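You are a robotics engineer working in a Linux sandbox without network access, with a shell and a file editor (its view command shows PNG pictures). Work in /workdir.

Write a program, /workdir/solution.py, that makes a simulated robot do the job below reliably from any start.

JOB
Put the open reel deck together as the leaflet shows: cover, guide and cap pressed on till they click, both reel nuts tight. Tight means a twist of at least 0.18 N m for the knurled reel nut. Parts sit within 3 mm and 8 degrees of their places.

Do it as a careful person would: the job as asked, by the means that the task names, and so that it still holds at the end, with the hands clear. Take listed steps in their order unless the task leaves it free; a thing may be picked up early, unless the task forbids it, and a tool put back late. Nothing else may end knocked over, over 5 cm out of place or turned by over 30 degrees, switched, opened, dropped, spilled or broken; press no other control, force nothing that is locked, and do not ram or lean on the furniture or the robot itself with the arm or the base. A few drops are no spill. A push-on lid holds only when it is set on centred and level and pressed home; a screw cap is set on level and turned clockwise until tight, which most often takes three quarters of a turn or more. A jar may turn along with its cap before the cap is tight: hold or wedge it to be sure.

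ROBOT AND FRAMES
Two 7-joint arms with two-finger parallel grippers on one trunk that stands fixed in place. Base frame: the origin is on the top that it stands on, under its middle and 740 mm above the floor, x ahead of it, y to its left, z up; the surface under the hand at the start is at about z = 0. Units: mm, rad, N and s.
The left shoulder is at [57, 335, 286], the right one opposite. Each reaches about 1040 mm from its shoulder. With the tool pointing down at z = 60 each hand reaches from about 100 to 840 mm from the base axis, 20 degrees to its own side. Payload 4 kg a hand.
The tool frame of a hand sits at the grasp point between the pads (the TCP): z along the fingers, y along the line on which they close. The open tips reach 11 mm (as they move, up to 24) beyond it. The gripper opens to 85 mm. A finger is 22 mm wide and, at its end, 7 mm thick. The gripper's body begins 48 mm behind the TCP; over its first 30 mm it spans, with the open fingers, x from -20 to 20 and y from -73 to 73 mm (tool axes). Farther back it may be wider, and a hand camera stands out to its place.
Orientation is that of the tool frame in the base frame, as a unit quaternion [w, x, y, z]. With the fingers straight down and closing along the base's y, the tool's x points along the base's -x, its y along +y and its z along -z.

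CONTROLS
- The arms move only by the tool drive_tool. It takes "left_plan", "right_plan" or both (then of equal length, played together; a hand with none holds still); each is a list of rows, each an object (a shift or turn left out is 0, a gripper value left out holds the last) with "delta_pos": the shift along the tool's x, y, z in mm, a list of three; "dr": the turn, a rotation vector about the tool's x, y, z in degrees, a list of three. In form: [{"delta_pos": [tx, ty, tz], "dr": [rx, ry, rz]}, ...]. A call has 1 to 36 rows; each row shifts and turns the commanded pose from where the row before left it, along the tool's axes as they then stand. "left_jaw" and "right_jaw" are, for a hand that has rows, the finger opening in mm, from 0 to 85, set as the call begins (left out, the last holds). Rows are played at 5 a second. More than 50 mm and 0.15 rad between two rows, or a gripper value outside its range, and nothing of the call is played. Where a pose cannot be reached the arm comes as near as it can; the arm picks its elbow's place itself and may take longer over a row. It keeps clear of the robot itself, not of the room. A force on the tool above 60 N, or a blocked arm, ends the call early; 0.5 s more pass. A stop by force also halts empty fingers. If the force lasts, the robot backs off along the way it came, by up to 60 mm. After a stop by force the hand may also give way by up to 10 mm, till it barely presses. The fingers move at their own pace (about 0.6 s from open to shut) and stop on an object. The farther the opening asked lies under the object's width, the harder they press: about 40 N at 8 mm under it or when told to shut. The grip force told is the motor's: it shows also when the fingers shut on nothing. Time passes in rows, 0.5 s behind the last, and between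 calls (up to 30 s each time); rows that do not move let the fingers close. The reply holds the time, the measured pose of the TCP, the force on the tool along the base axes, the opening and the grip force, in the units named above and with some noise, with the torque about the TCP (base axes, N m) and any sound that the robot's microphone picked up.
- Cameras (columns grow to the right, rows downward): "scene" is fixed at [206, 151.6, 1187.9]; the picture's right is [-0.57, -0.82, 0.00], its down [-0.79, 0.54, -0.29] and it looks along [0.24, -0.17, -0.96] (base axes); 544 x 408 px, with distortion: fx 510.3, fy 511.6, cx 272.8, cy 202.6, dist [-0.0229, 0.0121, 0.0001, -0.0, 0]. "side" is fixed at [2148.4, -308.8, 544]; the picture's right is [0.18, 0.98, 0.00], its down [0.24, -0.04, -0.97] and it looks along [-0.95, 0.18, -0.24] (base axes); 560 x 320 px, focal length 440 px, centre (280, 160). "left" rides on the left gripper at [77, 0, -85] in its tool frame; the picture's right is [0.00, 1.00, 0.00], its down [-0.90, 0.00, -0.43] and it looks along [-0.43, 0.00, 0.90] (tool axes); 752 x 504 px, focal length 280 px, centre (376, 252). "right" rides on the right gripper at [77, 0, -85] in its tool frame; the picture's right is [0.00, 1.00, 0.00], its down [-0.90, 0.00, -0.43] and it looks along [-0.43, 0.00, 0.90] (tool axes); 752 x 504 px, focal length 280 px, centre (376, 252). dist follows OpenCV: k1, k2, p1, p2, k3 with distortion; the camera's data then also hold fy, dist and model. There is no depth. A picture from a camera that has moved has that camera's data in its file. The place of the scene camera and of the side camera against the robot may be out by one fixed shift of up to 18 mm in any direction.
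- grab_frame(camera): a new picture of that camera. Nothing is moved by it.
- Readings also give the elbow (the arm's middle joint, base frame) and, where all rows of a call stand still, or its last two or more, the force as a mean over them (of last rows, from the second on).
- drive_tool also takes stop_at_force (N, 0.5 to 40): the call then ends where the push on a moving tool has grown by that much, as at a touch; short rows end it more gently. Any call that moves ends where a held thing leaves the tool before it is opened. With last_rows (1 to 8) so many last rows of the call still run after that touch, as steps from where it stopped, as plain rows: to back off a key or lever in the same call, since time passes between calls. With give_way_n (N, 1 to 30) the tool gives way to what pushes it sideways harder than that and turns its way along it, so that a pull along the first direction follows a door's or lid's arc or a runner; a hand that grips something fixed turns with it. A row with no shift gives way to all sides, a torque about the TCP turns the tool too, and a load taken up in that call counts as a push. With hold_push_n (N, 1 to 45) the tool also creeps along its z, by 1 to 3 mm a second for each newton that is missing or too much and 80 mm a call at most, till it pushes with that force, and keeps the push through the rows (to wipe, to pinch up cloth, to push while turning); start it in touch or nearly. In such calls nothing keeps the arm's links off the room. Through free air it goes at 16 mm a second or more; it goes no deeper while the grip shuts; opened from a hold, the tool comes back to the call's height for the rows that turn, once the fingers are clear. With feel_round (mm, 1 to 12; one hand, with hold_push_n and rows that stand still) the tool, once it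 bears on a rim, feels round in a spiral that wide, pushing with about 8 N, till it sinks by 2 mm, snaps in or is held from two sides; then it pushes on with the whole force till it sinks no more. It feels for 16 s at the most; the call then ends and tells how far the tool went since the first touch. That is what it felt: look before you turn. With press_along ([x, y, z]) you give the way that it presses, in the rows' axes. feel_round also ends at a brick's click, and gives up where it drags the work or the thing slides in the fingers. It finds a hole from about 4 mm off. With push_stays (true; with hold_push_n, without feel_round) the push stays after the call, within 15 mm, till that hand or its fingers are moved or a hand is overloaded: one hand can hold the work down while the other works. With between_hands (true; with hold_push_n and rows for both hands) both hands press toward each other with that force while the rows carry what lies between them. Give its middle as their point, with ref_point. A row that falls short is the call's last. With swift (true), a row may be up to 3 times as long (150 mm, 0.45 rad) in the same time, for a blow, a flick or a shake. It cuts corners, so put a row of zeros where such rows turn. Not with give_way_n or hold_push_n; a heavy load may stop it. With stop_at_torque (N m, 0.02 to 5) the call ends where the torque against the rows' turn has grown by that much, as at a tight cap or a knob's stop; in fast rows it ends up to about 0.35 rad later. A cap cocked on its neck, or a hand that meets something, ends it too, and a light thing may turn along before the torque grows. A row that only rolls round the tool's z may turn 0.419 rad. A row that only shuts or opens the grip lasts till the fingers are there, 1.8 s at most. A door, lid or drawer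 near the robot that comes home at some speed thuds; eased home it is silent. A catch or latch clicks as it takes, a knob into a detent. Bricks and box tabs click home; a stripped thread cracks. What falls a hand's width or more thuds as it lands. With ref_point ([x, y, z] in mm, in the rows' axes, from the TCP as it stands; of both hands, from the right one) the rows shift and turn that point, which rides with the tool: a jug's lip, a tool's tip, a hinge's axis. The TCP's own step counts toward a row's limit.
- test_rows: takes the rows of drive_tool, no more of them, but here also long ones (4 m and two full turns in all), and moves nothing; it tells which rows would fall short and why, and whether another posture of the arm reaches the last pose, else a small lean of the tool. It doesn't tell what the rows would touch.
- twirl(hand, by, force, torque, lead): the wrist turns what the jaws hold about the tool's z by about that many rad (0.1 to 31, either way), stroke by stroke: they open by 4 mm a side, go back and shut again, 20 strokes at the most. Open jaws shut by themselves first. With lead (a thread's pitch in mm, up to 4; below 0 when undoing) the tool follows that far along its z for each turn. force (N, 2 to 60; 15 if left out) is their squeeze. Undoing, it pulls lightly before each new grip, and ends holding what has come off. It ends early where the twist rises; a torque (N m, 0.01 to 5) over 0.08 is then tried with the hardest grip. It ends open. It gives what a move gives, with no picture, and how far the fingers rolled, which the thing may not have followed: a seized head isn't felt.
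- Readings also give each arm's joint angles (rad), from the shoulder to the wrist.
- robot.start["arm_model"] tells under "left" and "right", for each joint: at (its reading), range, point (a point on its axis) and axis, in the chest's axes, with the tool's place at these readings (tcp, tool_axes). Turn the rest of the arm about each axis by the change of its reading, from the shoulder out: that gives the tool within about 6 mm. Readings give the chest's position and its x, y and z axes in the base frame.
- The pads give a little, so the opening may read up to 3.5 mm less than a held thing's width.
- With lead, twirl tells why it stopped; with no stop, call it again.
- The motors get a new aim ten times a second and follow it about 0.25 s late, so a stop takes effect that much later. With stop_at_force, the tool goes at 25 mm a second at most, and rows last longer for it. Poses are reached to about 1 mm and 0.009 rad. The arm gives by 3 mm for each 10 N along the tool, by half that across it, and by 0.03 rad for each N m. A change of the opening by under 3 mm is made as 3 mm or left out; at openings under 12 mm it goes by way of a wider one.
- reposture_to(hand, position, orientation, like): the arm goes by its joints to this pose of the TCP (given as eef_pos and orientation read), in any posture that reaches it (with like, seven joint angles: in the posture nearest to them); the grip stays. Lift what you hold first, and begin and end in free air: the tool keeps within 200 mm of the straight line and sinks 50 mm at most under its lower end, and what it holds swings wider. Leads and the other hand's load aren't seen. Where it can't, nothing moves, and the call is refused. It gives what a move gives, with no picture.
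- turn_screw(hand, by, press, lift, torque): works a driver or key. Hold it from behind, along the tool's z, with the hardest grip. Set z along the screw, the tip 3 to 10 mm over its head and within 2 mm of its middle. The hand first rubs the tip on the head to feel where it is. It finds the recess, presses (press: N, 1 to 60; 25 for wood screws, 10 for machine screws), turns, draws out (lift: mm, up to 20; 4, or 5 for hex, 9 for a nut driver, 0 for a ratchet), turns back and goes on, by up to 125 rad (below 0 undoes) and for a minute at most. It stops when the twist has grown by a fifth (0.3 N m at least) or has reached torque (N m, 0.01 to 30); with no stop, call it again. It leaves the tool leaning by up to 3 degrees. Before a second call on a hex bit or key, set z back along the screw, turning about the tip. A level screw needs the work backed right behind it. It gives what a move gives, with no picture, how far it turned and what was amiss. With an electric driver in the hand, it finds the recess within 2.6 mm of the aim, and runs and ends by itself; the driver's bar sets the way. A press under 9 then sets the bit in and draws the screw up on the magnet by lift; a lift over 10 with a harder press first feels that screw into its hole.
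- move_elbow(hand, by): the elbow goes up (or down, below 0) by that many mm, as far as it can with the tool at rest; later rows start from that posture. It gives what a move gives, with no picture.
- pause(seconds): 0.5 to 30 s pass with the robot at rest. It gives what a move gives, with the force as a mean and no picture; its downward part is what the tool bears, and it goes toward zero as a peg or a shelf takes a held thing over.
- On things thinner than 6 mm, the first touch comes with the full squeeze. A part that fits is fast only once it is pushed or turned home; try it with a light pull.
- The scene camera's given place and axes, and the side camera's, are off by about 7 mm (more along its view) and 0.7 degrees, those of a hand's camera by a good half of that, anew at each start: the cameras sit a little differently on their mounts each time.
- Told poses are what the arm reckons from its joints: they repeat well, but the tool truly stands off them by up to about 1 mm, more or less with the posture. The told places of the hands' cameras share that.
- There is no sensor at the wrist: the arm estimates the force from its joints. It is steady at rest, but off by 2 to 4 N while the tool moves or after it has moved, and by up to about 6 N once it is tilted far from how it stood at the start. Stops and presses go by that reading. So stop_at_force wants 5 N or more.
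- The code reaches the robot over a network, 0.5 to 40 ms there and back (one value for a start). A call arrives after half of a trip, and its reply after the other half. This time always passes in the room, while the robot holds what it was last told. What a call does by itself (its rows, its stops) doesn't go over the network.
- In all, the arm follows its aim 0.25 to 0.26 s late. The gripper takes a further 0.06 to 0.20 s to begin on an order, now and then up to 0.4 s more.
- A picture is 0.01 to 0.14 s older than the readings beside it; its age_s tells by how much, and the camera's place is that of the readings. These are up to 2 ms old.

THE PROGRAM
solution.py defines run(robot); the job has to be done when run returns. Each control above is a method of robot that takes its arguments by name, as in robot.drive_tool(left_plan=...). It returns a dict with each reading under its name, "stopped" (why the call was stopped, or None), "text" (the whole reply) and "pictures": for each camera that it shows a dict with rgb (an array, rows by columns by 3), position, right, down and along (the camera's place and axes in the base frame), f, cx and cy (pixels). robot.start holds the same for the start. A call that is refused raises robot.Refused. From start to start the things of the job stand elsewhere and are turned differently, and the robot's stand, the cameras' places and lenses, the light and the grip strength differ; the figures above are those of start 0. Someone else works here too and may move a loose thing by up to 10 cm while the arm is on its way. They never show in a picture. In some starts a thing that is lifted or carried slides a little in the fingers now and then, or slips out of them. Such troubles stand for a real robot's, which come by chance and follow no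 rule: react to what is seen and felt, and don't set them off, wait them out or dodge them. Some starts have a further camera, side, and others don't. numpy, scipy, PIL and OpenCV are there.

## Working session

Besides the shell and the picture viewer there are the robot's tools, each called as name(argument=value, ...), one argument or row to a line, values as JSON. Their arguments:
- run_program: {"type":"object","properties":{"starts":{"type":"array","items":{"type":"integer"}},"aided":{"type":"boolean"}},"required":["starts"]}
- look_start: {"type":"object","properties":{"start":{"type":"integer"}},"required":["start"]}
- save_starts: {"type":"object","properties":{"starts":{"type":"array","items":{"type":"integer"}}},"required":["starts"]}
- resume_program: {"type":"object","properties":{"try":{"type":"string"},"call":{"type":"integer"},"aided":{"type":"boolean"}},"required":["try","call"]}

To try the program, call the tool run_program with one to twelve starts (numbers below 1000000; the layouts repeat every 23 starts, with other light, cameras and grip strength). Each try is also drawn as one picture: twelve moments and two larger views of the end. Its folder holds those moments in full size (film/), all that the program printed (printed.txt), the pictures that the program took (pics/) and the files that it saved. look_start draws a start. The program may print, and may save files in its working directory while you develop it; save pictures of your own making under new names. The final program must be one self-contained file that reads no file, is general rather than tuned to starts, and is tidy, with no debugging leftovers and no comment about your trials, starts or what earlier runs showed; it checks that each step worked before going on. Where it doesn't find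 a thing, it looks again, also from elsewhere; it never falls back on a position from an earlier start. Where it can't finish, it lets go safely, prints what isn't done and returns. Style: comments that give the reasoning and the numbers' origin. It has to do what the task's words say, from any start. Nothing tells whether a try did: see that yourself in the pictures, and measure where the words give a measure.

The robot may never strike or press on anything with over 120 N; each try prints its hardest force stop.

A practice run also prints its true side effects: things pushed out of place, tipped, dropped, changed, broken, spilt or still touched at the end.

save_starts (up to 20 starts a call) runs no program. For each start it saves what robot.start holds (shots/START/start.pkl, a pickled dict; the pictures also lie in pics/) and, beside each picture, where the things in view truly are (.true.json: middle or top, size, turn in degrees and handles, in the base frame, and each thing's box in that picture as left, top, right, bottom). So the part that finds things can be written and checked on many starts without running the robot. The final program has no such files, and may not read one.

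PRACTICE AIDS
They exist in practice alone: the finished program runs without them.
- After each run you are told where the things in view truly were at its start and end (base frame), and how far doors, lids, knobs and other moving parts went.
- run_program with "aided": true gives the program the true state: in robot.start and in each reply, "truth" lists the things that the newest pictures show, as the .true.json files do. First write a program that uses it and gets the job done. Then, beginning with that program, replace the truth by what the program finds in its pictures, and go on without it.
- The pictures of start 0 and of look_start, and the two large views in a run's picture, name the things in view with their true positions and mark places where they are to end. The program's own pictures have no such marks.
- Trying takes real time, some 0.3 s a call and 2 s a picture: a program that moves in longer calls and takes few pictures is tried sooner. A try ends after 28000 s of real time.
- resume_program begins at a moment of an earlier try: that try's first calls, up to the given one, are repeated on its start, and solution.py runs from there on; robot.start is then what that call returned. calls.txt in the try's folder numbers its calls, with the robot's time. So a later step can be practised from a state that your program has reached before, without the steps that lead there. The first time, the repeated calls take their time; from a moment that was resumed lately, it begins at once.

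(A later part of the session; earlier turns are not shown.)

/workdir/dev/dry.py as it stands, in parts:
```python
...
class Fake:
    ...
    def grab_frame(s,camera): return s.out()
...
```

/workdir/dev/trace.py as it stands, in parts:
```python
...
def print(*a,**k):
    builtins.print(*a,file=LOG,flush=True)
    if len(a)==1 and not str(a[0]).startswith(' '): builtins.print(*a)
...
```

run_program(
  starts=[25,26,27,31,38,39,40,41,42,43,45,59],
  aided=true,
)

```text
start 25: the program ran to its end; ended at 1319 s after 402 calls; force stops 0; side effects: none; picture: runs/019_start25/film.png
truly, at the start (base frame, mm): open reel deck middle [465.0, 3.0, 53.0], turned 44.0 degrees; reel platter middle [313.0, -191.0, 16.0], turned 88.0 degrees; silver tape reel middle [195.0, -171.0, 50.0], turned 25.0 degrees; reel platter middle [871.0, 291.0, 7.0], turned 100.0 degrees; empty red reel middle [654.0, 279.0, 50.0], turned 65.0 degrees; rubber pinch roller middle [631.0, 175.0, 16.0], turned -170.0 degrees; knurled reel nut middle [474.0, -233.0, 9.0], turned 110.0 degrees; knurled reel nut middle [584.0, 342.0, 9.0], turned 19.0 degrees; roller cap middle [232.0, -339.0, 16.0], turned 135.0 degrees; brass tape guide middle [281.0, -429.0, 9.0], turned -169.0 degrees; head cover middle [810.0, 140.0, 21.0], turned -156.0 degrees; reel board middle [248.0, -224.0, 27.0], turned 45.0 degrees; blue synth lead middle [624.0, 533.0, 2.0]; green synth lead middle [656.0, 566.0, 2.0]; white synth lead middle [689.0, 598.0, 2.0]
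truly, at the end (base frame, mm): open reel deck middle [465.0, 3.0, 53.0], turned 44.0 degrees; reel platter middle [374.0, -18.0, 77.0], turned -168.0 degrees; silver tape reel middle [374.0, -17.0, 90.0], turned 163.0 degrees; reel platter middle [489.0, 93.0, 77.0], turned -147.0 degrees; empty red reel middle [489.0, 93.0, 90.0], turned 165.0 degrees; rubber pinch roller middle [567.0, 10.0, 77.0], turned -101.0 degrees; knurled reel nut middle [489.0, 93.0, 104.0], turned -138.0 degrees; knurled reel nut middle [374.0, -18.0, 104.0], turned 2.0 degrees; roller cap middle [567.0, 10.0, 91.0], turned 108.0 degrees; brass tape guide middle [444.0, -98.0, 79.0], turned -85.0 degrees; head cover middle [503.0, -37.0, 80.0], turned -136.0 degrees; reel deck leaflet middle [240.0, 261.0, 133.0], turned 48.0 degrees; blue synth lead middle [624.0, 533.0, 2.0]; green synth lead middle [656.0, 566.0, 2.0]
the tape guide has been moved; trying again
The deck is put together.
cpu 142 pics 105

start 26: the program ran to its end; ended at 1197 s after 376 calls; force stops 0; side effects: none; picture: runs/019_start26/film.png
truly, at the start (base frame, mm): open reel deck middle [487.0, 19.0, 53.0], turned 47.0 degrees; reel platter middle [309.0, -377.0, 16.0], turned 117.0 degrees; silver tape reel middle [246.0, -168.0, 50.0], turned 21.0 degrees; reel platter middle [638.0, 183.0, 16.0], turned 31.0 degrees; empty red reel middle [647.0, 283.0, 50.0], turned 64.0 degrees; rubber pinch roller middle [590.0, 347.0, 13.0], turned 9.0 degrees; knurled reel nut middle [425.0, -233.0, 18.0], turned 41.0 degrees; knurled reel nut middle [779.0, 372.0, 9.0], turned 45.0 degrees; roller cap middle [279.0, -93.0, 16.0], turned -13.0 degrees; brass tape guide middle [375.0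, -213.0, 18.0], turned -171.0 degrees; head cover middle [883.0, 243.0, 12.0], turned -50.0 degrees; reel board middle [296.0, -225.0, 27.0], turned 41.0 degrees; reel deck leaflet middle [230.0, 254.0, 133.0], turned 45.0 degrees; roller board middle [699.0, 229.0, 27.0], turned 44.0 degrees
truly, at the end (base frame, mm): open reel deck middle [487.0, 19.0, 53.0], turned 47.0 degrees; reel platter middle [397.0, -7.0, 77.0], turned 162.0 degrees; silver tape reel middle [397.0, -6.0, 90.0], turned 166.0 degrees; reel platter middle [507.0, 110.0, 77.0], turned 137.0 degrees; empty red reel middle [506.0, 110.0, 90.0], turned -74.0 degrees; rubber pinch roller middle [588.0, 30.0, 77.0], turned 47.0 degrees; knurled reel nut middle [397.0, -6.0, 104.0], turned 45.0 degrees; knurled reel nut middle [507.0, 110.0, 104.0], turned 61.0 degrees; roller cap middle [588.0, 31.0, 91.0], turned -140.0 degrees; brass tape guide middle [471.0, -82.0, 79.0], turned 40.0 degrees; head cover middle [527.0, -18.0, 80.0], turned 47.0 degrees; blue synth lead middle [624.0, 533.0, 2.0]; reel deck leaflet middle [230.0, 254.0, 133.0], turned 45.0 degrees; green synth lead middle [656.0, 566.0, 2.0]
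The deck is put together.
cpu 113 pics 85

start 27: the program ran to its end; ended at 1413 s after 474 calls; force stops 0; side effects: none; picture: runs/019_start27/film.png
truly, at the start (base frame, mm): open reel deck middle [489.0, -1.0, 53.0], turned 36.0 degrees; reel platter middle [203.0, -321.0, 12.0], turned 162.0 degrees; silver tape reel middle [209.0, -171.0, 50.0], turned 27.0 degrees; reel platter middle [808.0, 286.0, 12.0], turned 31.0 degrees; empty red reel middle [651.0, 281.0, 50.0], turned 64.0 degrees; rubber pinch roller middle [559.0, 295.0, 16.0], turned -18.0 degrees; knurled reel nut middle [300.0, -162.0, 18.0], turned 92.0 degrees; knurled reel nut middle [877.0, 216.0, 9.0], turned -105.0 degrees; roller cap middle [410.0, -274.0, 16.0], turned -65.0 degrees; brass tape guide middle [254.0, -91.0, 18.0], turned -49.0 degrees; head cover middle [686.0, 172.0, 21.0], turned -160.0 degrees; reel deck leaflet middle [256.0, 258.0, 133.0], turned 46.0 degrees; reel board middle [264.0, -222.0, 27.0], turned 47.0 degrees; roller board middle [704.0, 227.0, 27.0], turned 44.0 degrees
truly, at the end (base frame, mm): open reel deck middle [489.0, -1.0, 53.0], turned 36.0 degrees; reel platter middle [396.0, -9.0, 77.0], turned -42.0 degrees; silver tape reel middle [395.0, -9.0, 90.0], turned 156.0 degrees; reel platter middle [525.0, 85.0, 77.0], turned 11.0 degrees; empty red reel middle [525.0, 85.0, 90.0], turned 36.0 degrees; rubber pinch roller middle [590.0, -9.0, 77.0], turned 155.0 degrees; knurled reel nut middle [396.0, -9.0, 104.0], turned 60.0 degrees; knurled reel nut middle [525.0, 85.0, 104.0], turned -2.0 degrees; roller cap middle [590.0, -8.0, 91.0], turned -71.0 degrees; brass tape guide middle [454.0, -98.0,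 79.0], turned -148.0 degrees; head cover middle [521.0, -45.0, 80.0], turned -144.0 degrees; reel deck leaflet middle [256.0, 258.0, 133.0], turned 46.0 degrees; blue synth lead middle [624.0, 533.0, 2.0]; green synth lead middle [656.0, 566.0, 2.0]
the pinch roller left the fingers; trying again
no hand gets at the pinch roller; trying again
the tape guide left the fingers; trying again
The deck is put together.
cpu 139 pics 110

start 31: the program ran to its end; ended at 1185 s after 369 calls; force stops 0; side effects: none; picture: runs/019_start31/film.png
truly, at the start (base frame, mm): open reel deck middle [484.0, 4.0, 53.0], turned 40.0 degrees; reel platter middle [296.0, -259.0, 16.0], turned 179.0 degrees; silver tape reel middle [213.0, -178.0, 50.0], turned 29.0 degrees; reel platter middle [787.0, 376.0, 7.0], turned -123.0 degrees; empty red reel middle [632.0, 274.0, 50.0], turned 66.0 degrees; rubber pinch roller middle [788.0, 119.0, 16.0], turned 49.0 degrees; knurled reel nut middle [364.0, -336.0, 18.0], turned -144.0 degrees; knurled reel nut middle [596.0, 202.0, 18.0], turned 148.0 degrees; roller cap middle [377.0, -237.0, 16.0], turned 69.0 degrees; brass tape guide middle [233.0, -87.0, 18.0], turned -70.0 degrees; head cover middle [601.0, 360.0, 21.0], turned -29.0 degrees; reel deck leaflet middle [263.0, 262.0, 133.0], turned 52.0 degrees; reel board middle [269.0, -228.0, 27.0], turned 49.0 degrees; roller board middle [686.0, 221.0, 27.0], turned 46.0 degrees
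truly, at the end (base frame, mm): open reel deck middle [484.0, 4.0, 53.0], turned 40.0 degrees; reel platter middle [392.0, -12.0, 77.0], turned -140.0 degrees; silver tape reel middle [392.0, -11.0, 90.0], turned 161.0 degrees; reel platter middle [514.0, 92.0, 77.0], turned -44.0 degrees; empty red reel middle [515.0, 92.0, 90.0], turned 160.0 degrees; rubber pinch roller middle [586.0, 3.0, 77.0], turned 13.0 degrees; knurled reel nut middle [392.0, -11.0, 104.0], turned -147.0 degrees; knurled reel nut middle [514.0, 92.0, 104.0], turned 56.0 degrees; roller cap middle [586.0, 3.0, 91.0], turned -88.0 degrees; brass tape guide middle [456.0, -95.0, 79.0], turned 58.0 degrees; head cover middle [519.0, -38.0, 80.0], turned 40.0 degrees; reel deck leaflet middle [263.0, 262.0, 133.0], turned 52.0 degrees; blue synth lead middle [624.0, 533.0, 2.0]; green synth lead middle [656.0, 566.0, 2.0]
the pinch roller is not where it was; trying again
The deck is put together.
cpu 115 pics 85

start 38: the program ran to its end; ended at 1584 s after 550 calls; force stops 0; side effects: none; picture: runs/019_start38/film.png
truly, at the start (base frame, mm): open reel deck middle [477.0, -18.0, 53.0], turned 135.0 degrees; reel platter middle [736.0, -60.0, 16.0], turned -152.0 degrees; silver tape reel middle [656.0, -265.0, 50.0], turned 117.0 degrees; reel platter middle [351.0, 154.0, 15.0], turned 62.0 degrees; empty red reel middle [216.0, 159.0, 50.0], turned 155.0 degrees; rubber pinch roller middle [310.0, 391.0, 13.0], turned -99.0 degrees; knurled reel nut middle [751.0, -158.0, 18.0], turned 148.0 degrees; knurled reel nut middle [163.0, 325.0, 9.0], turned 10.0 degrees; roller cap middle [864.0, -146.0, 16.0], turned 56.0 degrees; brass tape guide middle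 [790.0, -370.0, 9.0], turned -31.0 degrees; head cover middle [127.0, 157.0, 21.0], turned 36.0 degrees; reel deck leaflet middle [242.0, -256.0, 133.0], turned 130.0 degrees; roller board middle [269.0, 212.0, 27.0], turned 135.0 degrees; reel board middle [707.0, -210.0, 27.0], turned 137.0 degrees; red synth plug middle [697.0, -442.0, 7.0], turned 135.0 degrees; red synth lead middle [624.0, -534.0, 2.0]
truly, at the end (base frame, mm): open reel deck middle [477.0, -18.0, 53.0], turned 135.0 degrees; reel platter middle [500.0, -109.0, 77.0], turned -77.0 degrees; silver tape reel middle [500.0, -108.0, 90.0], turned 135.0 degrees; reel platter middle [387.0, 5.0, 77.0], turned -119.0 degrees; empty red reel middle [387.0, 5.0, 90.0], turned -105.0 degrees; rubber pinch roller middle [469.0, 85.0, 77.0], turned -105.0 degrees; knurled reel nut middle [500.0, -108.0, 104.0], turned 123.0 degrees; knurled reel nut middle [387.0, 5.0, 104.0], turned 100.0 degrees; roller cap middle [469.0, 84.0, 91.0], turned 144.0 degrees; brass tape guide middle [578.0, -37.0, 79.0], turned -31.0 degrees; head cover middle [516.0, 21.0, 80.0], turned 135.0 degrees; left monitor speaker middle [226.0, -806.0, 180.0], turned -135.0 degrees; reel deck leaflet middle [242.0, -256.0, 133.0], turned 130.0 degrees; red synth lead middle [624.0, -534.0, 2.0]; yellow synth lead middle [656.0, -566.0, 2.0]
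the roller cap does not come free; trying again
the roller cap does not come free; trying again
the roller cap does not come free; trying again
the roller cap does not come free; trying again
The deck is put together.
cpu 151 pics 120

start 39: the program ran to its end; ended at 1347 s after 431 calls; force stops 0; side effects: none; picture: runs/019_start39/film.png
truly, at the start (base frame, mm): open reel deck middle [500.0, 16.0, 53.0], turned 48.0 degrees; reel platter middle [119.0, -175.0, 16.0], turned 67.0 degrees; silver tape reel middle [198.0, -150.0, 50.0], turned 25.0 degrees; reel platter middle [635.0, 352.0, 16.0], turned 154.0 degrees; empty red reel middle [654.0, 279.0, 50.0], turned 65.0 degrees; rubber pinch roller middle [903.0, 283.0, 7.0], turned 169.0 degrees; knurled reel nut middle [257.0, -319.0, 18.0], turned -19.0 degrees; knurled reel nut middle [724.0, 116.0, 18.0], turned 95.0 degrees; roller cap middle [283.0, -102.0, 16.0], turned 89.0 degrees; brass tape guide middle [389.0, -172.0, 9.0], turned -67.0 degrees; head cover middle [834.0, 139.0, 21.0], turned -74.0 degrees; reel deck leaflet middle [234.0, 226.0, 133.0], turned 56.0 degrees; reel board middle [251.0, -203.0, 27.0], turned 45.0 degrees; roller board middle [707.0, 226.0, 27.0], turned 45.0 degrees
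truly, at the end (base frame, mm): open reel deck middle [500.0, 16.0, 53.0], turned 48.0 degrees; reel platter middle [411.0, -12.0, 77.0], turned 62.0 degrees; silver tape reel middle [411.0, -11.0, 90.0], turned 48.0 degrees; reel platter middle [518.0, 107.0, 77.0], turned 37.0 degrees; empty red reel middle [518.0, 107.0, 90.0], turned 168.0 degrees; rubber pinch roller middle [601.0, 29.0, 77.0], turned -179.0 degrees; knurled reel nut middle [411.0, -11.0, 104.0], turned 152.0 degrees; knurled reel nut middle [518.0, 107.0, 104.0], turned -145.0 degrees; roller cap middle [601.0, 30.0, 91.0], turned -73.0 degrees; brass tape guide middle [486.0, -86.0, 79.0], turned 105.0 degrees; head cover middle [541.0, -21.0, 80.0], turned 48.0 degrees; blue synth lead middle [624.0, 533.0, 2.0]; reel deck leaflet middle [234.0, 226.0, 133.0], turned 56.0 degrees; green synth lead middle [656.0, 566.0, 2.0]
The deck is put together.
cpu 134 pics 94

start 40: the program ran to its end; ended at 436 s after 135 calls; force stops 0; side effects: none; picture: runs/019_start40/film.png
truly, at the start (base frame, mm): open reel deck middle [508.0, 12.0, 53.0], turned 41.0 degrees; reel platter middle [312.0, -120.0, 16.0], turned -99.0 degrees; silver tape reel middle [231.0, -129.0, 50.0], turned 18.0 degrees; reel platter middle [824.0, 365.0, 7.0], turned 34.0 degrees; empty red reel middle [654.0, 279.0, 50.0], turned 65.0 degrees; rubber pinch roller middle [725.0, 336.0, 16.0], turned 30.0 degrees; knurled reel nut middle [364.0, -240.0, 18.0], turned 62.0 degrees; knurled reel nut middle [688.0, 131.0, 18.0], turned 166.0 degrees; roller cap middle [160.0, -92.0, 16.0], turned -74.0 degrees; brass tape guide middle [442.0, -250.0, 18.0], turned 58.0 degrees; head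 cover middle [900.0, 190.0, 17.0], turned -141.0 degrees; reel board middle [277.0, -188.0, 27.0], turned 38.0 degrees; blue synth lead middle [624.0, 533.0, 2.0]; green synth lead middle [656.0, 566.0, 2.0]; white synth lead middle [689.0, 598.0, 2.0]
truly, at the end (base frame, mm): open reel deck middle [508.0, 12.0, 53.0], turned 41.0 degrees; reel platter middle [312.0, -120.0, 16.0], turned -99.0 degrees; silver tape reel middle [231.0, -129.0, 50.0], turned 18.0 degrees; reel platter middle [824.0, 365.0, 7.0], turned 34.0 degrees; empty red reel middle [654.0, 279.0, 50.0], turned 65.0 degrees; rubber pinch roller middle [725.0, 336.0, 16.0], turned 30.0 degrees; knurled reel nut middle [364.0, -240.0, 18.0], turned 62.0 degrees; knurled reel nut middle [688.0, 131.0, 18.0], turned 166.0 degrees; roller cap middle [160.0, -92.0, 16.0], turned -74.0 degrees; brass tape guide middle [442.0, -250.0, 18.0], turned 58.0 degrees; head cover middle [955.0, 222.0, 12.0], turned -139.0 degrees; blue synth lead middle [624.0, 533.0, 2.0]; reel deck leaflet middle [267.0, 238.0, 133.0], turned 40.0 degrees; green synth lead middle [656.0, 566.0, 2.0]
the fingers shut on 85.1 mm instead of on the head cover; trying again
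the head cover is not where it was; trying again
no hand gets at the head cover; trying again
no hand gets at the head cover; trying again
no hand gets at the head cover; trying again
no hand gets at the head cover; trying again
no hand gets at the head cover; trying again
no hand gets at the head cover; trying again
no hand gets at the head cover; trying again
no hand gets at the head cover; trying again
the head cover could not be fitted
Not done: head cover, pinch roller, tape guide, roller cap, supply platter, take-up platter, silver reel, red reel, supply nut, take-up nut
cpu 116 pics 49

start 41: the program ran to its end; ended at 1333 s after 446 calls; force stops 0; side effects: none; picture: runs/019_start41/film.png
truly, at the start (base frame, mm): open reel deck middle [496.0, 20.0, 53.0], turned 48.0 degrees; reel platter middle [144.0, -188.0, 16.0], turned 58.0 degrees; silver tape reel middle [225.0, -169.0, 50.0], turned 25.0 degrees; reel platter middle [808.0, 260.0, 16.0], turned -144.0 degrees; empty red reel middle [674.0, 274.0, 50.0], turned 63.0 degrees; rubber pinch roller middle [809.0, 169.0, 16.0], turned -140.0 degrees; knurled reel nut middle [169.0, -369.0, 9.0], turned -116.0 degrees; knurled reel nut middle [593.0, 234.0, 18.0], turned 69.0 degrees; roller cap middle [244.0, -306.0, 16.0], turned -106.0 degrees; brass tape guide middle [380.0, -164.0, 12.0], turned -51.0 degrees; head cover middle [759.0, 328.0, 20.0], turned 81.0 degrees; reel board middle [278.0, -222.0, 27.0], turned 45.0 degrees; blue synth lead middle [624.0, 533.0, 2.0]; green synth lead middle [656.0, 566.0, 2.0]; white synth lead middle [689.0, 598.0, 2.0]
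truly, at the end (base frame, mm): open reel deck middle [496.0, 20.0, 53.0], turned 48.0 degrees; reel platter middle [407.0, -7.0, 77.0], turned 1.0 degrees; silver tape reel middle [407.0, -7.0, 90.0], turned 48.0 degrees; reel platter middle [515.0, 111.0, 77.0], turned 158.0 degrees; empty red reel middle [515.0, 111.0, 90.0], turned 46.0 degrees; rubber pinch roller middle [597.0, 33.0, 77.0], turned -139.0 degrees; knurled reel nut middle [407.0, -7.0, 104.0], turned -103.0 degrees; knurled reel nut middle [515.0, 111.0, 104.0], turned -21.0 degrees; roller cap middle [598.0, 33.0, 91.0], turned -149.0 degrees; brass tape guide middle [482.0, -82.0, 79.0], turned 39.0 degrees; head cover middle [537.0, -17.0, 80.0], turned -132.0 degrees; reel deck leaflet middle [269.0, 265.0, 133.0], turned 39.0 degrees; blue synth lead middle [624.0, 533.0, 2.0]; green synth lead middle [656.0, 566.0, 2.0]
the pinch roller has been moved; trying again
The deck is put together.
cpu 136 pics 105

start 42: the program ran to its end; ended at 1262 s after 397 calls; force stops 0; side effects: none; picture: runs/019_start42/film.png
truly, at the start (base frame, mm): open reel deck middle [511.0, 12.0, 53.0], turned 47.0 degrees; reel platter middle [152.0, -124.0, 16.0], turned 99.0 degrees; silver tape reel middle [229.0, -129.0, 50.0], turned 24.0 degrees; reel platter middle [760.0, 262.0, 16.0], turned 170.0 degrees; empty red reel middle [654.0, 279.0, 50.0], turned 65.0 degrees; rubber pinch roller middle [825.0, 323.0, 7.0], turned -73.0 degrees; knurled reel nut middle [286.0, -307.0, 18.0], turned -71.0 degrees; knurled reel nut middle [689.0, 141.0, 18.0], turned 146.0 degrees; roller cap middle [333.0, -107.0, 16.0], turned 5.0 degrees; brass tape guide middle [325.0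, -341.0, 18.0], turned 0.0 degrees; head cover middle [907.0, 241.0, 12.0], turned 116.0 degrees; reel deck leaflet middle [251.0, 241.0, 133.0], turned 39.0 degrees; reel board middle [280.0, -183.0, 27.0], turned 44.0 degrees
truly, at the end (base frame, mm): open reel deck middle [511.0, 12.0, 53.0], turned 47.0 degrees; reel platter middle [421.0, -15.0, 77.0], turned -149.0 degrees; silver tape reel middle [422.0, -14.0, 90.0], turned 47.0 degrees; reel platter middle [529.0, 103.0, 77.0], turned 8.0 degrees; empty red reel middle [530.0, 103.0, 90.0], turned 168.0 degrees; rubber pinch roller middle [613.0, 24.0, 77.0], turned -99.0 degrees; knurled reel nut middle [421.0, -14.0, 104.0], turned 74.0 degrees; knurled reel nut middle [530.0, 103.0, 104.0], turned -155.0 degrees; roller cap middle [612.0, 24.0, 91.0], turned -20.0 degrees; brass tape guide middle [496.0, -90.0, 79.0], turned 30.0 degrees; head cover middle [551.0, -25.0, 80.0], turned -133.0 degrees; blue synth lead middle [624.0, 533.0, 2.0]; reel deck leaflet middle [251.0, 241.0, 133.0], turned 39.0 degrees; green synth lead middle [656.0, 566.0, 2.0]
the fingers shut on 68.4 mm instead of on the supply platter; trying again
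The deck is put together.
cpu 123 pics 89

start 43: the program ran to its end; ended at 1326 s after 451 calls; force stops 0; side effects: none; picture: runs/019_start43/film.png
truly, at the start (base frame, mm): open reel deck middle [476.0, -10.0, 53.0], turned 139.0 degrees; reel platter middle [580.0, -227.0, 16.0], turned 17.0 degrees; silver tape reel middle [666.0, -269.0, 50.0], turned 119.0 degrees; reel platter middle [133.0, 125.0, 14.0], turned -50.0 degrees; empty red reel middle [223.0, 158.0, 50.0], turned 155.0 degrees; rubber pinch roller middle [359.0, 225.0, 16.0], turned -26.0 degrees; knurled reel nut middle [741.0, -139.0, 18.0], turned 72.0 degrees; knurled reel nut middle [225.0, 334.0, 9.0], turned 158.0 degrees; roller cap middle [800.0, -103.0, 16.0], turned -79.0 degrees; brass tape guide middle [619.0, -150.0, 12.0], turned 58.0 degrees; head cover middle [398.0, 315.0, 20.0], turned 20.0 degrees; left monitor speaker middle [226.0, -806.0, 180.0], turned -135.0 degrees; roller board middle [276.0, 211.0, 27.0], turned 135.0 degrees; red synth lead middle [624.0, -534.0, 2.0]; yellow synth lead middle [656.0, -566.0, 2.0]
truly, at the end (base frame, mm): open reel deck middle [476.0, -10.0, 53.0], turned 139.0 degrees; reel platter middle [504.0, -98.0, 77.0], turned 72.0 degrees; silver tape reel middle [505.0, -99.0, 90.0], turned -102.0 degrees; reel platter middle [384.0, 8.0, 77.0], turned -110.0 degrees; empty red reel middle [385.0, 7.0, 90.0], turned -102.0 degrees; rubber pinch roller middle [461.0, 91.0, 77.0], turned 34.0 degrees; knurled reel nut middle [504.0, -99.0, 104.0], turned 73.0 degrees; knurled reel nut middle [384.0, 7.0, 104.0], turned 151.0 degrees; roller cap middle [461.0, 92.0, 91.0], turned 165.0 degrees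; brass tape guide middle [578.0, -22.0, 79.0], turned 26.0 degrees; head cover middle [513.0, 32.0, 80.0], turned 139.0 degrees; left monitor speaker middle [226.0, -806.0, 180.0], turned -135.0 degrees; red synth lead middle [624.0, -534.0, 2.0]; reel deck leaflet middle [229.0, -262.0, 133.0], turned 134.0 degrees; yellow synth lead middle [656.0, -566.0, 2.0]
the tape guide left the fingers; trying again
the tape guide left the fingers; trying again
The deck is put together.
cpu 130 pics 102

start 45: the simulator could not run this start; take another

start 59: the program ran to its end; ended at 1273 s after 403 calls; force stops 0; side effects: none; picture: runs/019_start59/film.png
truly, at the start (base frame, mm): open reel deck middle [450.0, -49.0, 53.0], turned 39.0 degrees; reel platter middle [119.0, -249.0, 16.0], turned 129.0 degrees; silver tape reel middle [156.0, -196.0, 50.0], turned 24.0 degrees; reel platter middle [760.0, 351.0, 7.0], turned 17.0 degrees; empty red reel middle [619.0, 244.0, 50.0], turned 65.0 degrees; rubber pinch roller middle [703.0, 256.0, 16.0], turned 118.0 degrees; knurled reel nut middle [153.0, -128.0, 18.0], turned -143.0 degrees; knurled reel nut middle [847.0, 211.0, 9.0], turned 16.0 degrees; roller cap middle [355.0, -320.0, 16.0], turned 56.0 degrees; brass tape guide middle [348.0, -274.0, 18.0], turned 123.0 degrees; head cover middle [620.0, 121.0, 21.0], turned -32.0 degrees; reel deck leaflet middle [234.0, 225.0, 133.0], turned 44.0 degrees; roller board middle [672.0, 191.0, 27.0], turned 45.0 degrees; reel board middle [207.0, -250.0, 27.0], turned 44.0 degrees
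truly, at the end (base frame, mm): open reel deck middle [450.0, -49.0, 53.0], turned 39.0 degrees; reel platter middle [359.0, -63.0, 77.0], turned 127.0 degrees; silver tape reel middle [358.0, -63.0, 90.0], turned 40.0 degrees; reel platter middle [482.0, 38.0, 77.0], turned 55.0 degrees; empty red reel middle [482.0, 38.0, 90.0], turned 39.0 degrees; rubber pinch roller middle [552.0, -51.0, 77.0], turned -82.0 degrees; knurled reel nut middle [358.0, -63.0, 104.0], turned 94.0 degrees; knurled reel nut middle [482.0, 38.0, 104.0], turned -58.0 degrees; roller cap middle [552.0, -51.0, 91.0], turned 136.0 degrees; brass tape guide middle [421.0, -148.0, 79.0], turned -92.0 degrees; head cover middle [485.0, -92.0, 80.0], turned 39.0 degrees; blue synth lead middle [588.0, 497.0, 2.0]; green synth lead middle [621.0, 530.0, 2.0]; white synth lead middle [653.0, 563.0, 2.0]; blue synth plug middle [662.0, 407.0, 7.0], turned 45.0 degrees; reel deck leaflet middle [234.0, 225.0, 133.0], turned 44.0 degrees
The deck is put together.
cpu 120 pics 89
```

```bash
cd /workdir && head -20 runs/019_start40/log.txt | cut -c1-200; grep -n -B4 -A6 "fingers shut" runs/019_start42/log.txt | cut -c1-200; head -c 600 runs/019_start40/calls.txt; grep -n "" runs/019_start40/calls.txt | sed -n 66,84p | cut -c1-330
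```

```text
survey missing [] t91 #20 cpu 71
  inspect l head cover True [0.98] n2 shift 0.2 tilt 9 hole -4.8 true-est [ 0.4 -0.1 -0.9] tilt 9 t181 #22
head cover: left upright pitch 45 w 71/85 cost 18
head cover: right upright pitch 60 w 35/51 cost 27
head cover: left upright pitch 45 w 71/85 cost 18
the fingers shut on 85.1 mm instead of on the head cover; trying again
  inspect l head cover True [0.99] n2 shift 3.2 tilt 8 hole -4.1 true-est [ 0.3 -0.1  0.1] tilt 10 t215 #25
head cover: left upright pitch 45 w 71/85 cost 20
head cover: right upright pitch 60 w 35/51 cost 15
  inspect r head cover True [0.8] n3 shift 46.0 tilt 90 hole 0.6 true-est [ 25.1  13.4 -31.9] tilt 0 t239 #28
head cover: right None
  inspect l head cover False [0.38] n3 true-est [ 25.1  13.4 -31.9] tilt 0 t268 #31
the head cover is not where it was; trying again
  search head cover [929.9 208.6] [1.0, 0.42] true-est [ 0.1  0.5 -0.1] tilt 0 #33 cpu 8
  inspect l head cover True [1.08] n2 shift 0.3 tilt 0 hole -4.2 true-est [ 0.1  0.3 -0.2] tilt 0 t296 #35
head cover: left None
head cover: right None
no hand gets at the head cover; trying again
  inspect l head cover True [1.04] n2 shift 0.4 tilt 0 hole -4.2 true-est [-0.2  0.6 -0.3] tilt 0 t315 #37
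head cover: left None
35-  feel 10 [ 0.1 -0.2  1. ] F [2.1 0.7 0.8] SNAP it sank and bears again, or is held from two sides
36-  inspect r roller cap True [1.03] n2 shift 1.1 tilt 0 hole -1.7 true-est [-0.8 -0.6 -0.6] tilt 0 t455 #48
37-  inspect r supply platter True [1.03] n2 shift 0.5 tilt 0  true-est [-0.4 -0.8 -0.7] tilt 0 t468 #50
38-supply platter: right seat pitch 0 w 52/68 cost 13
39:the fingers shut on 68.4 mm instead of on the supply platter; trying again
40-  inspect r supply platter True [1.06] n2 shift 21.5 tilt 0  true-est [-1.  -0.5 -0.8] tilt 0 t500 #53
41-supply platter: right None
42-supply platter: left seat pitch 0 w 52/68 cost 4
43-  inspect l supply platter True [1.04] n2 shift 1.5 tilt 0  true-est [ 0.1 -0.4  0.3] tilt 0 t524 #55
44-supply platter: left seat pitch 0 w 52/68 cost 4
45-  hold w 50.4 d [-0.4  0.2 -0.3] r [ 0.1 -0.1 -0. ] true-est [0.1 0.2 0.2] tilt 1 t550 #57
1 7.8 s drive_tool
2 8.9 s drive_tool
3 10.2 s reposture_to
4 17.5 s drive_tool
5 17.7 s grab_frame
6 24.5 s drive_tool
7 24.5 s grab_frame
8 28.6 s drive_tool
9 28.6 s grab_frame
10 35.7 s drive_tool
11 35.7 s grab_frame
12 40.6 s drive_tool
13 40.6 s grab_frame
14 45.5 s drive_tool
15 45.5 s grab_frame
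16 53.4 s drive_tool
17 60.3 s drive_tool
18 60.3 s grab_frame
19 67.5 s drive_tool
20 67.6 s grab_frame
21 73.5 s drive_tool
22 73.5 s grab_frame
23 76.3 s drive_tool
24 76.4 s grab_frame
25 79.6 s drive_tool
26 79.6 s grab_frame
27 82.6 s drive_tool
28 82.6 s grab_frame
29 89.6 s drive_tool
66:66 210.1 s drive_tool
67:67 210.1 s grab_frame
68:68 215.3 s drive_tool
69:69 215.3 s grab_frame
70:70 222.5 s drive_tool
71:71 229.9 s drive_tool
72:72 229.9 s grab_frame
73:73 231.4 s drive_tool
74:74 231.4 s grab_frame
75:75 239.0 s drive_tool
76:76 239.0 s grab_frame
77:77 248.6 s drive_tool
78:78 254.2 s drive_tool
79:79 254.2 s grab_frame
80:80 259.0 s drive_tool
81:81 259.1 s grab_frame
82:82 268.4 s drive_tool
83:83 268.4 s grab_frame
84:84 275.3 s drive_tool
```

```bash
cd /workdir && grep -n -E "cap" runs/019_start38/log.txt | cut -c1-170; echo; grep -B3 -A6 -E "left the fingers|has been moved|not where" runs/019_start{27,43,25,41,31}/log.txt -h | cut -c1-170
```

```text
26:  inspect r roller cap True [0.84] n2 shift 1.0 tilt 0 hole -1.5 true-est [-1.5  0.7  0.8] tilt 0 t391 #42
27:roller cap: right None
28:roller cap: left upright pitch 60 w 19/35 cost 22
29:  inspect l roller cap True [0.89] n2 shift 0.9 tilt 0 hole -2.0 true-est [-0.7  0.3  0.9] tilt 0 t412 #44
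30:roller cap: left upright pitch 45 w 19/35 cost 21
34:  inspect l roller cap True [0.96] n2 shift 0.4 tilt 0 hole -1.2 true-est [-0.4 -0.5  0.3] tilt 0 t454 #48
35:roller cap: left seat pitch 0 w 19/35 cost 2
40:  inspect l roller cap True [0.98] n2 shift 1.0 tilt 6 hole -1.1 true-est [ 0.2 -1.2  0.8] tilt 0 t498 #52
41:roller cap: left seat pitch 0 w 19/35 cost 4
42:the roller cap does not come free; trying again
43:  search roller cap [467.9  84.5] [0.88, 0.63, 0.51] true-est [ 0.5 -0.3  0.8] tilt 0 #55 cpu 3
44:  inspect l roller cap True [0.99] n2 shift 0.7 tilt 0 hole -1.3 true-est [ 0.2 -0.6  0.1] tilt 0 t539 #57
47:  inspect l roller cap True [1.05] n2 shift 0.2 tilt 0 hole -1.4 true-est [ 0.3 -0.6  0.3] tilt 0 t570 #59
48:roller cap: left seat pitch 0 w 19/35 cost 3
49:the roller cap does not come free; trying again
50:  search roller cap [469.1  84. ] [0.88, 0.66, 0.65] true-est [-0.  -0.2 -0.1] tilt 0 #62 cpu 3
51:  inspect l roller cap True [0.97] n2 shift 0.9 tilt 0 hole -0.8 true-est [ 0.2 -0.7  0.7] tilt 0 t615 #64
54:  inspect l roller cap True [1.1] n2 shift 0.4 tilt 0 hole -1.3 true-est [ 0.6 -0.7  0.4] tilt 0 t646 #66
55:roller cap: left seat pitch 0 w 19/35 cost 3
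56:the roller cap does not come free; trying again
57:  search roller cap [469.   84.2] [0.94, 0.7, 0.67] true-est [-0.2 -0.1 -0.8] tilt 0 #69 cpu 3
58:  inspect l roller cap True [0.95] n2 shift 1.9 tilt 6 hole -1.1 true-est [ 0.5 -0.8  0.8] tilt 0 t688 #71
61:  inspect l roller cap True [1.11] n2 shift 0.5 tilt 0 hole -1.4 true-est [ 0.5 -0.5  0.4] tilt 0 t719 #73
62:roller cap: left seat pitch 0 w 19/35 cost 3
64:the roller cap does not come free; trying again
65:  search roller cap [469.   84.3] [0.89, 0.7, 0.7] true-est [ 0.2 -0.7  1.2] tilt 0 #76 cpu 3
66:  inspect l roller cap True [1.04] n2 shift 1.0 tilt 0 hole -1.3 true-est [ 0.4 -0.9  0.2] tilt 0 t756 #78
68:  inspect l roller cap True [1.06] n2 shift 1.1 tilt 0 hole -1.3 true-est [ 0.3 -0.5  0.2] tilt 0 t785 #80

  inspect l head cover True [1.17] n2 shift 0.6 tilt 0 hole -4.8 true-est [ 0.5  0.2 -0.6] tilt 0 t223 #26
  inspect l pinch roller True [1.05] n2 shift 0.3 tilt 0  true-est [ 0.6 -0.5 -0.7] tilt 0 t232 #28
pinch roller: left seat pitch 0 w 26/42 cost 2
the pinch roller left the fingers; trying again
  search pinch roller [558.9 295. ] [1.03, 0.16] true-est [ 0.5  0.  -0.7] tilt 0 #31 cpu 1
  inspect l pinch roller False [0.33] n2 true-est [ 50.5 -43.   -0.7] tilt 0 t270 #33
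  search pinch roller [583.3 326.4] [0.53, 0.21, 0.14] true-est [ 0.5  0.6 -0.4] tilt 0 #35 cpu 2
  inspect l pinch roller True [1.0] n2 shift 0.6 tilt 0  true-est [-0.   0.5 -0.6] tilt 0 t290 #37
pinch roller: left None
pinch roller: right None
--
  inspect l pinch roller True [0.95] n2 shift 1.1 tilt 0  true-est [ 0.4 -0.5 -0.6] tilt 0 t413 #49
  inspect r tape guide True [0.94] n2 shift 0.6 tilt 0 hole 1.3 true-est [ 0.1 -1.2 -0.1] tilt 0 t428 #51
tape guide: right seat pitch 0 w 24/40 cost 1
the tape guide left the fingers; trying again
  search tape guide [427.5 -87.5] [0.69] true-est [ 0.5 -1.3  1.3] tilt 90 #54 cpu 2
  inspect r tape guide True [0.85] n3 shift 1.6 tilt 90 hole -0.5 true-est [ 0.2 -1.3 -0.3] tilt 90 t480 #57
tape guide: right upright pitch 60 w 24/40 cost 20
tape guide: left upright pitch 60 w 24/40 cost 20
tape guide: right upright pitch 60 w 24/40 cost 20
  hold w 23.7 d [-0.2 -0.1 -0.1] r [ 0. -0.  0.] true-est [-0.4 -1.1 -0.5] tilt 1 t515 #59
--
tape guide: left seat pitch 30 w 24/40 cost 13
  inspect l tape guide True [1.03] n3 shift 3.1 tilt 90 hole 1.6 true-est [-1.6 -1.3 -0.8] tilt 90 t369 #42
tape guide: left seat pitch 45 w 24/40 cost 9
the tape guide left the fingers; trying again
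  search tape guide [426.9 -66.4] [0.57, 0.23, 0.23] true-est [1.  1.2 2.5] tilt 90 #45 cpu 2
  inspect r tape guide True [0.88] n2 shift 1.6 tilt 90 hole -0.6 true-est [0.4 0.8 1. ] tilt 90 t415 #47
tape guide: right upright pitch 60 w 24/40 cost 16
tape guide: left upright pitch 60 w 24/40 cost 16
tape guide: right upright pitch 60 w 24/40 cost 16
the tape guide left the fingers; trying again
  search tape guide [403.7 -64.7] [1.29] true-est [-0.3  0.4  0.4] tilt 0 #50 cpu 1
  inspect r tape guide True [1.29] n2 shift 0.8 tilt 0 hole -1.2 true-est [0.  0.7 1.1] tilt 0 t455 #52
tape guide: right seat pitch 0 w 24/40 cost 2
  hold w 23.5 d [-0.2  0.4 -0.2] r [ 0.1 -0.  -0. ] true-est [0.2 0.7 0.4] tilt 0 t477 #54
  deck d [-0.4  0.4]
  lower seat [-0.1  0.   1.3] F [-1.6  0.6  3.3] touch
--
tape guide: right seat pitch 15 w 24/40 cost 4
  last look False [0. 0. 0.] true-est [-90.   29.8  -0.2] tilt 0 t317 #35
  inspect r tape guide False [0.06] n3 true-est [-90.   29.8  -0.2] tilt 0 t332 #38
the tape guide has been moved; trying again
  search tape guide [ 280.  -428.8] [1.21] true-est [ 1.3  0.6 -0.6] tilt 0 #40 cpu 1
  inspect r tape guide True [1.3] n2 shift 1.1 tilt 0 hole 1.4 true-est [1.3 0.2 0.4] tilt 0 t353 #42
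tape guide: right seat pitch 30 w 24/40 cost 6
  hold w 23.6 d [ 0.1 -0.2 -1.2] r [-0. -0. -0.] true-est [ 0.1 -0.2 -0.5] tilt 0 t378 #44
  deck d [-0.  0.]
  lower seat [ 0.2 -0.3  2.4] F [-0.1 -1.5  1.8] touch
--
pinch roller: left seat pitch 15 w 26/42 cost 5
  last look False [0. 0. 0.] true-est [-64.3   6.4  -0.1] tilt 0 t252 #29
  inspect l pinch roller False [0.02] n3 true-est [-64.3   6.4  -0.1] tilt 0 t268 #32
the pinch roller has been moved; trying again
  search pinch roller [809.3 168.6] [1.01, 0.25, 0.18] true-est [ 0.6 -0.5  0. ] tilt 0 #34 cpu 1
  inspect l pinch roller True [1.03] n2 shift 0.6 tilt 0  true-est [ 0.2 -0.1  0.2] tilt 0 t287 #36
pinch roller: left seat pitch 0 w 26/42 cost 3
  hold w 25.6 d [-0.2 -0.2 -0.2] r [-0.1  0.1 -0. ] true-est [-0.1 -0.3  0.2] tilt 0 t311 #38
  deck d [0.1 0. ]
  lower seat [-0.4 -0.1  0.4] F [-0.4  2.2  5.2] 
--
  push 20 [-0.5  0.3 -1. ] F [-6.5  6.2 19.9] SNAP 
  inspect l head cover True [1.23] n2 shift 0.3 tilt 0 hole -4.7 true-est [-0.7  0.1  0.2] tilt 0 t230 #26
  inspect l pinch roller False [0.26] n3 true-est [-4.6 51.5 -0.1] tilt 0 t245 #29
the pinch roller is not where it was; trying again
  search pinch roller [788.6 119.5] [1.08, 0.11, 0.1] true-est [ 0.5 -0.3  0.4] tilt 0 #31 cpu 1
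  inspect l pinch roller True [1.06] n2 shift 0.7 tilt 0  true-est [ 0.1 -0.2 -0.2] tilt 0 t262 #33
pinch roller: left seat pitch 15 w 26/42 cost 5
  hold w 25.2 d [-0.2 -0.3 -0.2] r [ 0. -0.  0.] true-est [-0.  -0.1 -0.7] tilt 1 t284 #35
  deck d [0. 0.]
  lower seat [-0.5 -0.2  0.6] F [0.5 1.  1. ] touch
```

```bash
cd /workdir && sed -n 35,70p runs/019_start38/log.txt | cut -c1-170; sed -n 1,30p runs/019_start27/log.txt | cut -c1-170 | tail -22; ls runs/019_start40 runs/019_start40/film; sed -n 58,66p runs/019_start40/calls.txt
```

```text
roller cap: left seat pitch 0 w 19/35 cost 2
  hold w 18.7 d [ 0.2 -0.2  0.1] r [-0.  0. -0.] true-est [ 1.  -0.6  1. ] tilt 0 t479 #50
  deck d [0.3 0.4]
  lower seat [0.  0.  6.1] F [-0.4  0.1  0.8] touch
  feel 10 [1.  0.5 0. ] F [0.1 0.1 0. ] SNAP it sank and bears again, or is held from two sides
  inspect l roller cap True [0.98] n2 shift 1.0 tilt 6 hole -1.1 true-est [ 0.2 -1.2  0.8] tilt 0 t498 #52
roller cap: left seat pitch 0 w 19/35 cost 4
the roller cap does not come free; trying again
  search roller cap [467.9  84.5] [0.88, 0.63, 0.51] true-est [ 0.5 -0.3  0.8] tilt 0 #55 cpu 3
  inspect l roller cap True [0.99] n2 shift 0.7 tilt 0 hole -1.3 true-est [ 0.2 -0.6  0.1] tilt 0 t539 #57
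  push 30 [-0.1 -1.   8.2] F [-6.8  4.6 29.8]  
  push 42 [-0.5 -0.7  8.5] F [-9.1  6.5 42.3]  
  inspect l roller cap True [1.05] n2 shift 0.2 tilt 0 hole -1.4 true-est [ 0.3 -0.6  0.3] tilt 0 t570 #59
roller cap: left seat pitch 0 w 19/35 cost 3
the roller cap does not come free; trying again
  search roller cap [469.1  84. ] [0.88, 0.66, 0.65] true-est [-0.  -0.2 -0.1] tilt 0 #62 cpu 3
  inspect l roller cap True [0.97] n2 shift 0.9 tilt 0 hole -0.8 true-est [ 0.2 -0.7  0.7] tilt 0 t615 #64
  push 30 [ 0.3 -0.3  9.5] F [-8.1  5.6 31.1]  
  push 42 [-0.2 -0.2  9.7] F [-10.7   7.4  42.4]  
  inspect l roller cap True [1.1] n2 shift 0.4 tilt 0 hole -1.3 true-est [ 0.6 -0.7  0.4] tilt 0 t646 #66
roller cap: left seat pitch 0 w 19/35 cost 3
the roller cap does not come free; trying again
  search roller cap [469.   84.2] [0.94, 0.7, 0.67] true-est [-0.2 -0.1 -0.8] tilt 0 #69 cpu 3
  inspect l roller cap True [0.95] n2 shift 1.9 tilt 6 hole -1.1 true-est [ 0.5 -0.8  0.8] tilt 0 t688 #71
  push 30 [ 0.4 -0.5  9.7] F [-8.   5.7 29.5]  
  push 42 [ 0.1 -0.6  9.7] F [-10.1   7.2  42.5]  
  inspect l roller cap True [1.11] n2 shift 0.5 tilt 0 hole -1.4 true-est [ 0.5 -0.5  0.4] tilt 0 t719 #73
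roller cap: left seat pitch 0 w 19/35 cost 3
   ['heard: pop'] t735 #74
the roller cap does not come free; trying again
  search roller cap [469.   84.3] [0.89, 0.7, 0.7] true-est [ 0.2 -0.7  1.2] tilt 0 #76 cpu 3
  inspect l roller cap True [1.04] n2 shift 1.0 tilt 0 hole -1.3 true-est [ 0.4 -0.9  0.2] tilt 0 t756 #78
  push 30 [0.4 0.4 9.7] F [-5.9  2.1 27.8] SNAP 
  inspect l roller cap True [1.06] n2 shift 1.1 tilt 0 hole -1.3 true-est [ 0.3 -0.5  0.2] tilt 0 t785 #80
  inspect r supply platter True [1.05] n2 shift 0.7 tilt 0  true-est [-0.8  0.5 -0.3] tilt 0 t806 #82
supply platter: right seat pitch 15 w 52/68 cost 5
  inspect l head cover True [1.17] n2 shift 0.6 tilt 0 hole -4.8 true-est [ 0.5  0.2 -0.6] tilt 0 t223 #26
  inspect l pinch roller True [1.05] n2 shift 0.3 tilt 0  true-est [ 0.6 -0.5 -0.7] tilt 0 t232 #28
pinch roller: left seat pitch 0 w 26/42 cost 2
the pinch roller left the fingers; trying again
  search pinch roller [558.9 295. ] [1.03, 0.16] true-est [ 0.5  0.  -0.7] tilt 0 #31 cpu 1
  inspect l pinch roller False [0.33] n2 true-est [ 50.5 -43.   -0.7] tilt 0 t270 #33
  search pinch roller [583.3 326.4] [0.53, 0.21, 0.14] true-est [ 0.5  0.6 -0.4] tilt 0 #35 cpu 2
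  inspect l pinch roller True [1.0] n2 shift 0.6 tilt 0  true-est [-0.   0.5 -0.6] tilt 0 t290 #37
pinch roller: left None
pinch roller: right None
no hand gets at the pinch roller; trying again
  inspect l pinch roller True [1.01] n2 shift 0.7 tilt 0  true-est [ 0.3  0.6 -1.2] tilt 0 t312 #39
pinch roller: left None
pinch roller: right None
  inspect l red reel True [1.02] n2 shift 0.5 tilt 0  true-est [ 0.3  0.1 -0.1] tilt 0 t332 #41
red reel: left upright pitch 0 w 10/17 cost 10
  hold w 8.3 d [0.3 0.5 0.1] r [-0.1 -0.1  0.6] true-est [-0.   0.1 -0.4] tilt 0 t354 #43
  deck d [ 0.1 -0.3]
  lower upright [0.1 0.4 0.4] 
  inspect l red reel True [1.06] n2 shift 1.8 tilt 0  true-est [ 0.8 -0.1  0.2] tilt 0 t368 #45
pinch roller: left seat pitch 0 w 26/42 cost 2
  hold w 25.3 d [ 0.1  0.2 -1. ] r [-0.  0. -0.] true-est [-0.7  0.2 -1.1] tilt 0 t395 #47
runs/019_start40:
calls.txt
film
film.png
log.txt
pics
printed.txt
solution.py
trace.pkl

runs/019_start40/film:
00_0s.png
01_18s.png
02_46s.png
03_74s.png
04_96s.png
05_122s.png
06_176s.png
07_210s.png
08_254s.png
09_328s.png
10_385s.png
11_436s.png
58 196.2 s drive_tool
59 197.3 s drive_tool
60 198.2 s drive_tool
61 199.2 s drive_tool
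62 201.3 s drive_tool
63 203.2 s drive_tool
64 204.7 s drive_tool
65 206.1 s drive_tool
66 210.1 s drive_tool
```

```bash
cd /workdir && cat > solution.py <<'E'
import cv2
def run(robot):
    print(robot.start['text'])
    for cam in ('left','scene'):
        p=robot.grab_frame(camera=cam)['pictures'][cam]; cv2.imwrite(cam+'_x.png',p['rgb'][...,::-1])
E
grep -n "" runs/019_start42/calls.txt | awk '$2>470 && $2<502'
```

```text
194:194 471.8 s drive_tool
195:195 479.6 s drive_tool
196:196 480.3 s drive_tool
197:197 480.3 s grab_frame
198:198 481.4 s drive_tool
199:199 482.3 s drive_tool
200:200 484.2 s drive_tool
201:201 486.5 s drive_tool
202:202 488.6 s drive_tool
203:203 489.9 s drive_tool
204:204 493.8 s drive_tool
205:205 493.8 s grab_frame
206:206 500.3 s drive_tool
207:207 500.3 s grab_frame
```

resume_program(
  try="019_start40",
  call=63,
  aided=true,
)

```text
start 40: the program ran to its end; ended at 203 s after 2 calls; force stops 0; side effects: td hood is still touched; picture: runs/020_start40/film.png
truly, at the start (base frame, mm): open reel deck middle [508.0, 12.0, 53.0], turned 41.0 degrees; reel platter middle [312.0, -120.0, 16.0], turned -99.0 degrees; silver tape reel middle [231.0, -129.0, 50.0], turned 18.0 degrees; reel platter middle [824.0, 365.0, 7.0], turned 34.0 degrees; empty red reel middle [654.0, 279.0, 50.0], turned 65.0 degrees; rubber pinch roller middle [725.0, 336.0, 16.0], turned 30.0 degrees; knurled reel nut middle [364.0, -240.0, 18.0], turned 62.0 degrees; knurled reel nut middle [688.0, 131.0, 18.0], turned 166.0 degrees; roller cap middle [160.0, -92.0, 16.0], turned -74.0 degrees; brass tape guide middle [442.0, -250.0, 18.0], turned 58.0 degrees; head cover middle [900.0, 190.0, 17.0], turned -141.0 degrees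; reel board middle [277.0, -188.0, 27.0], turned 38.0 degrees; blue synth lead middle [624.0, 533.0, 2.0]; green synth lead middle [656.0, 566.0, 2.0]; white synth lead middle [689.0, 598.0, 2.0]
truly, at the end (base frame, mm): open reel deck middle [508.0, 12.0, 53.0], turned 41.0 degrees; reel platter middle [312.0, -120.0, 16.0], turned -99.0 degrees; silver tape reel middle [231.0, -129.0, 50.0], turned 18.0 degrees; reel platter middle [824.0, 365.0, 7.0], turned 34.0 degrees; empty red reel middle [654.0, 279.0, 50.0], turned 65.0 degrees; rubber pinch roller middle [725.0, 336.0, 16.0], turned 30.0 degrees; knurled reel nut middle [364.0, -240.0, 18.0], turned 62.0 degrees; knurled reel nut middle [688.0, 131.0, 18.0], turned 166.0 degrees; roller cap middle [160.0, -92.0, 16.0], turned -74.0 degrees; brass tape guide middle [442.0, -250.0, 18.0], turned 58.0 degrees; head cover middle [899.0, 188.0, 18.0], turned -142.0 degrees; roller board middle [707.0, 226.0, 27.0], turned 45.0 degrees; blue synth plug middle [697.0, 442.0, 7.0], turned 45.0 degrees; blue synth plug middle [715.0, 460.0, 7.0], turned 45.0 degrees; green synth plug middle [729.0, 475.0, 7.0], turned 45.0 degrees; green synth plug middle [747.0, 492.0, 7.0], turned 45.0 degrees
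time: 203.2
left_eef_pos: [895.1, 191.7, 30.8]
left_orientation: [0.106, 0.873, -0.363, 0.309]
left_ft_force: [-0.8, 0.5, -1.1]
left_mean force: [-1.07, 0.69, -1.19]
left_ft_torque: [-0.06, -0.21, 0.01]
left_width: 75.2
left_grip_force: 39.5
left_joint angles: [-0.133, 1.351, -0.557, 0.677, 0.091, 0.67, 0.864]
left_elbow: [465.1, 391.0, 381.2]
right_eef_pos: [422.3, -499.1, 370.1]
right_orientation: [-0.001, 0.976, -0.217, -0.002]
right_ft_force: [-0.4, 0.4, -1.3]
right_mean force: [-0.43, 0.4, -1.3]
right_ft_torque: [-0.13, -0.02, 0.17]
right_width: 85.1
right_grip_force: 0.1
right_joint angles: [-0.445, 0.209, -0.005, 1.417, 0.0, 1.518, 0.002]
right_elbow: [137.0, -373.0, 697.0]
left joints allow a turn about the tool's z of: [2.443, -4.363]
chest position: [0.1, 0.0, 285.7]
chest axes: [[1.0, 0.0, 0.0], [0.0, 1.0, 0.0], [0.0, 0.0, 1.0]]
```

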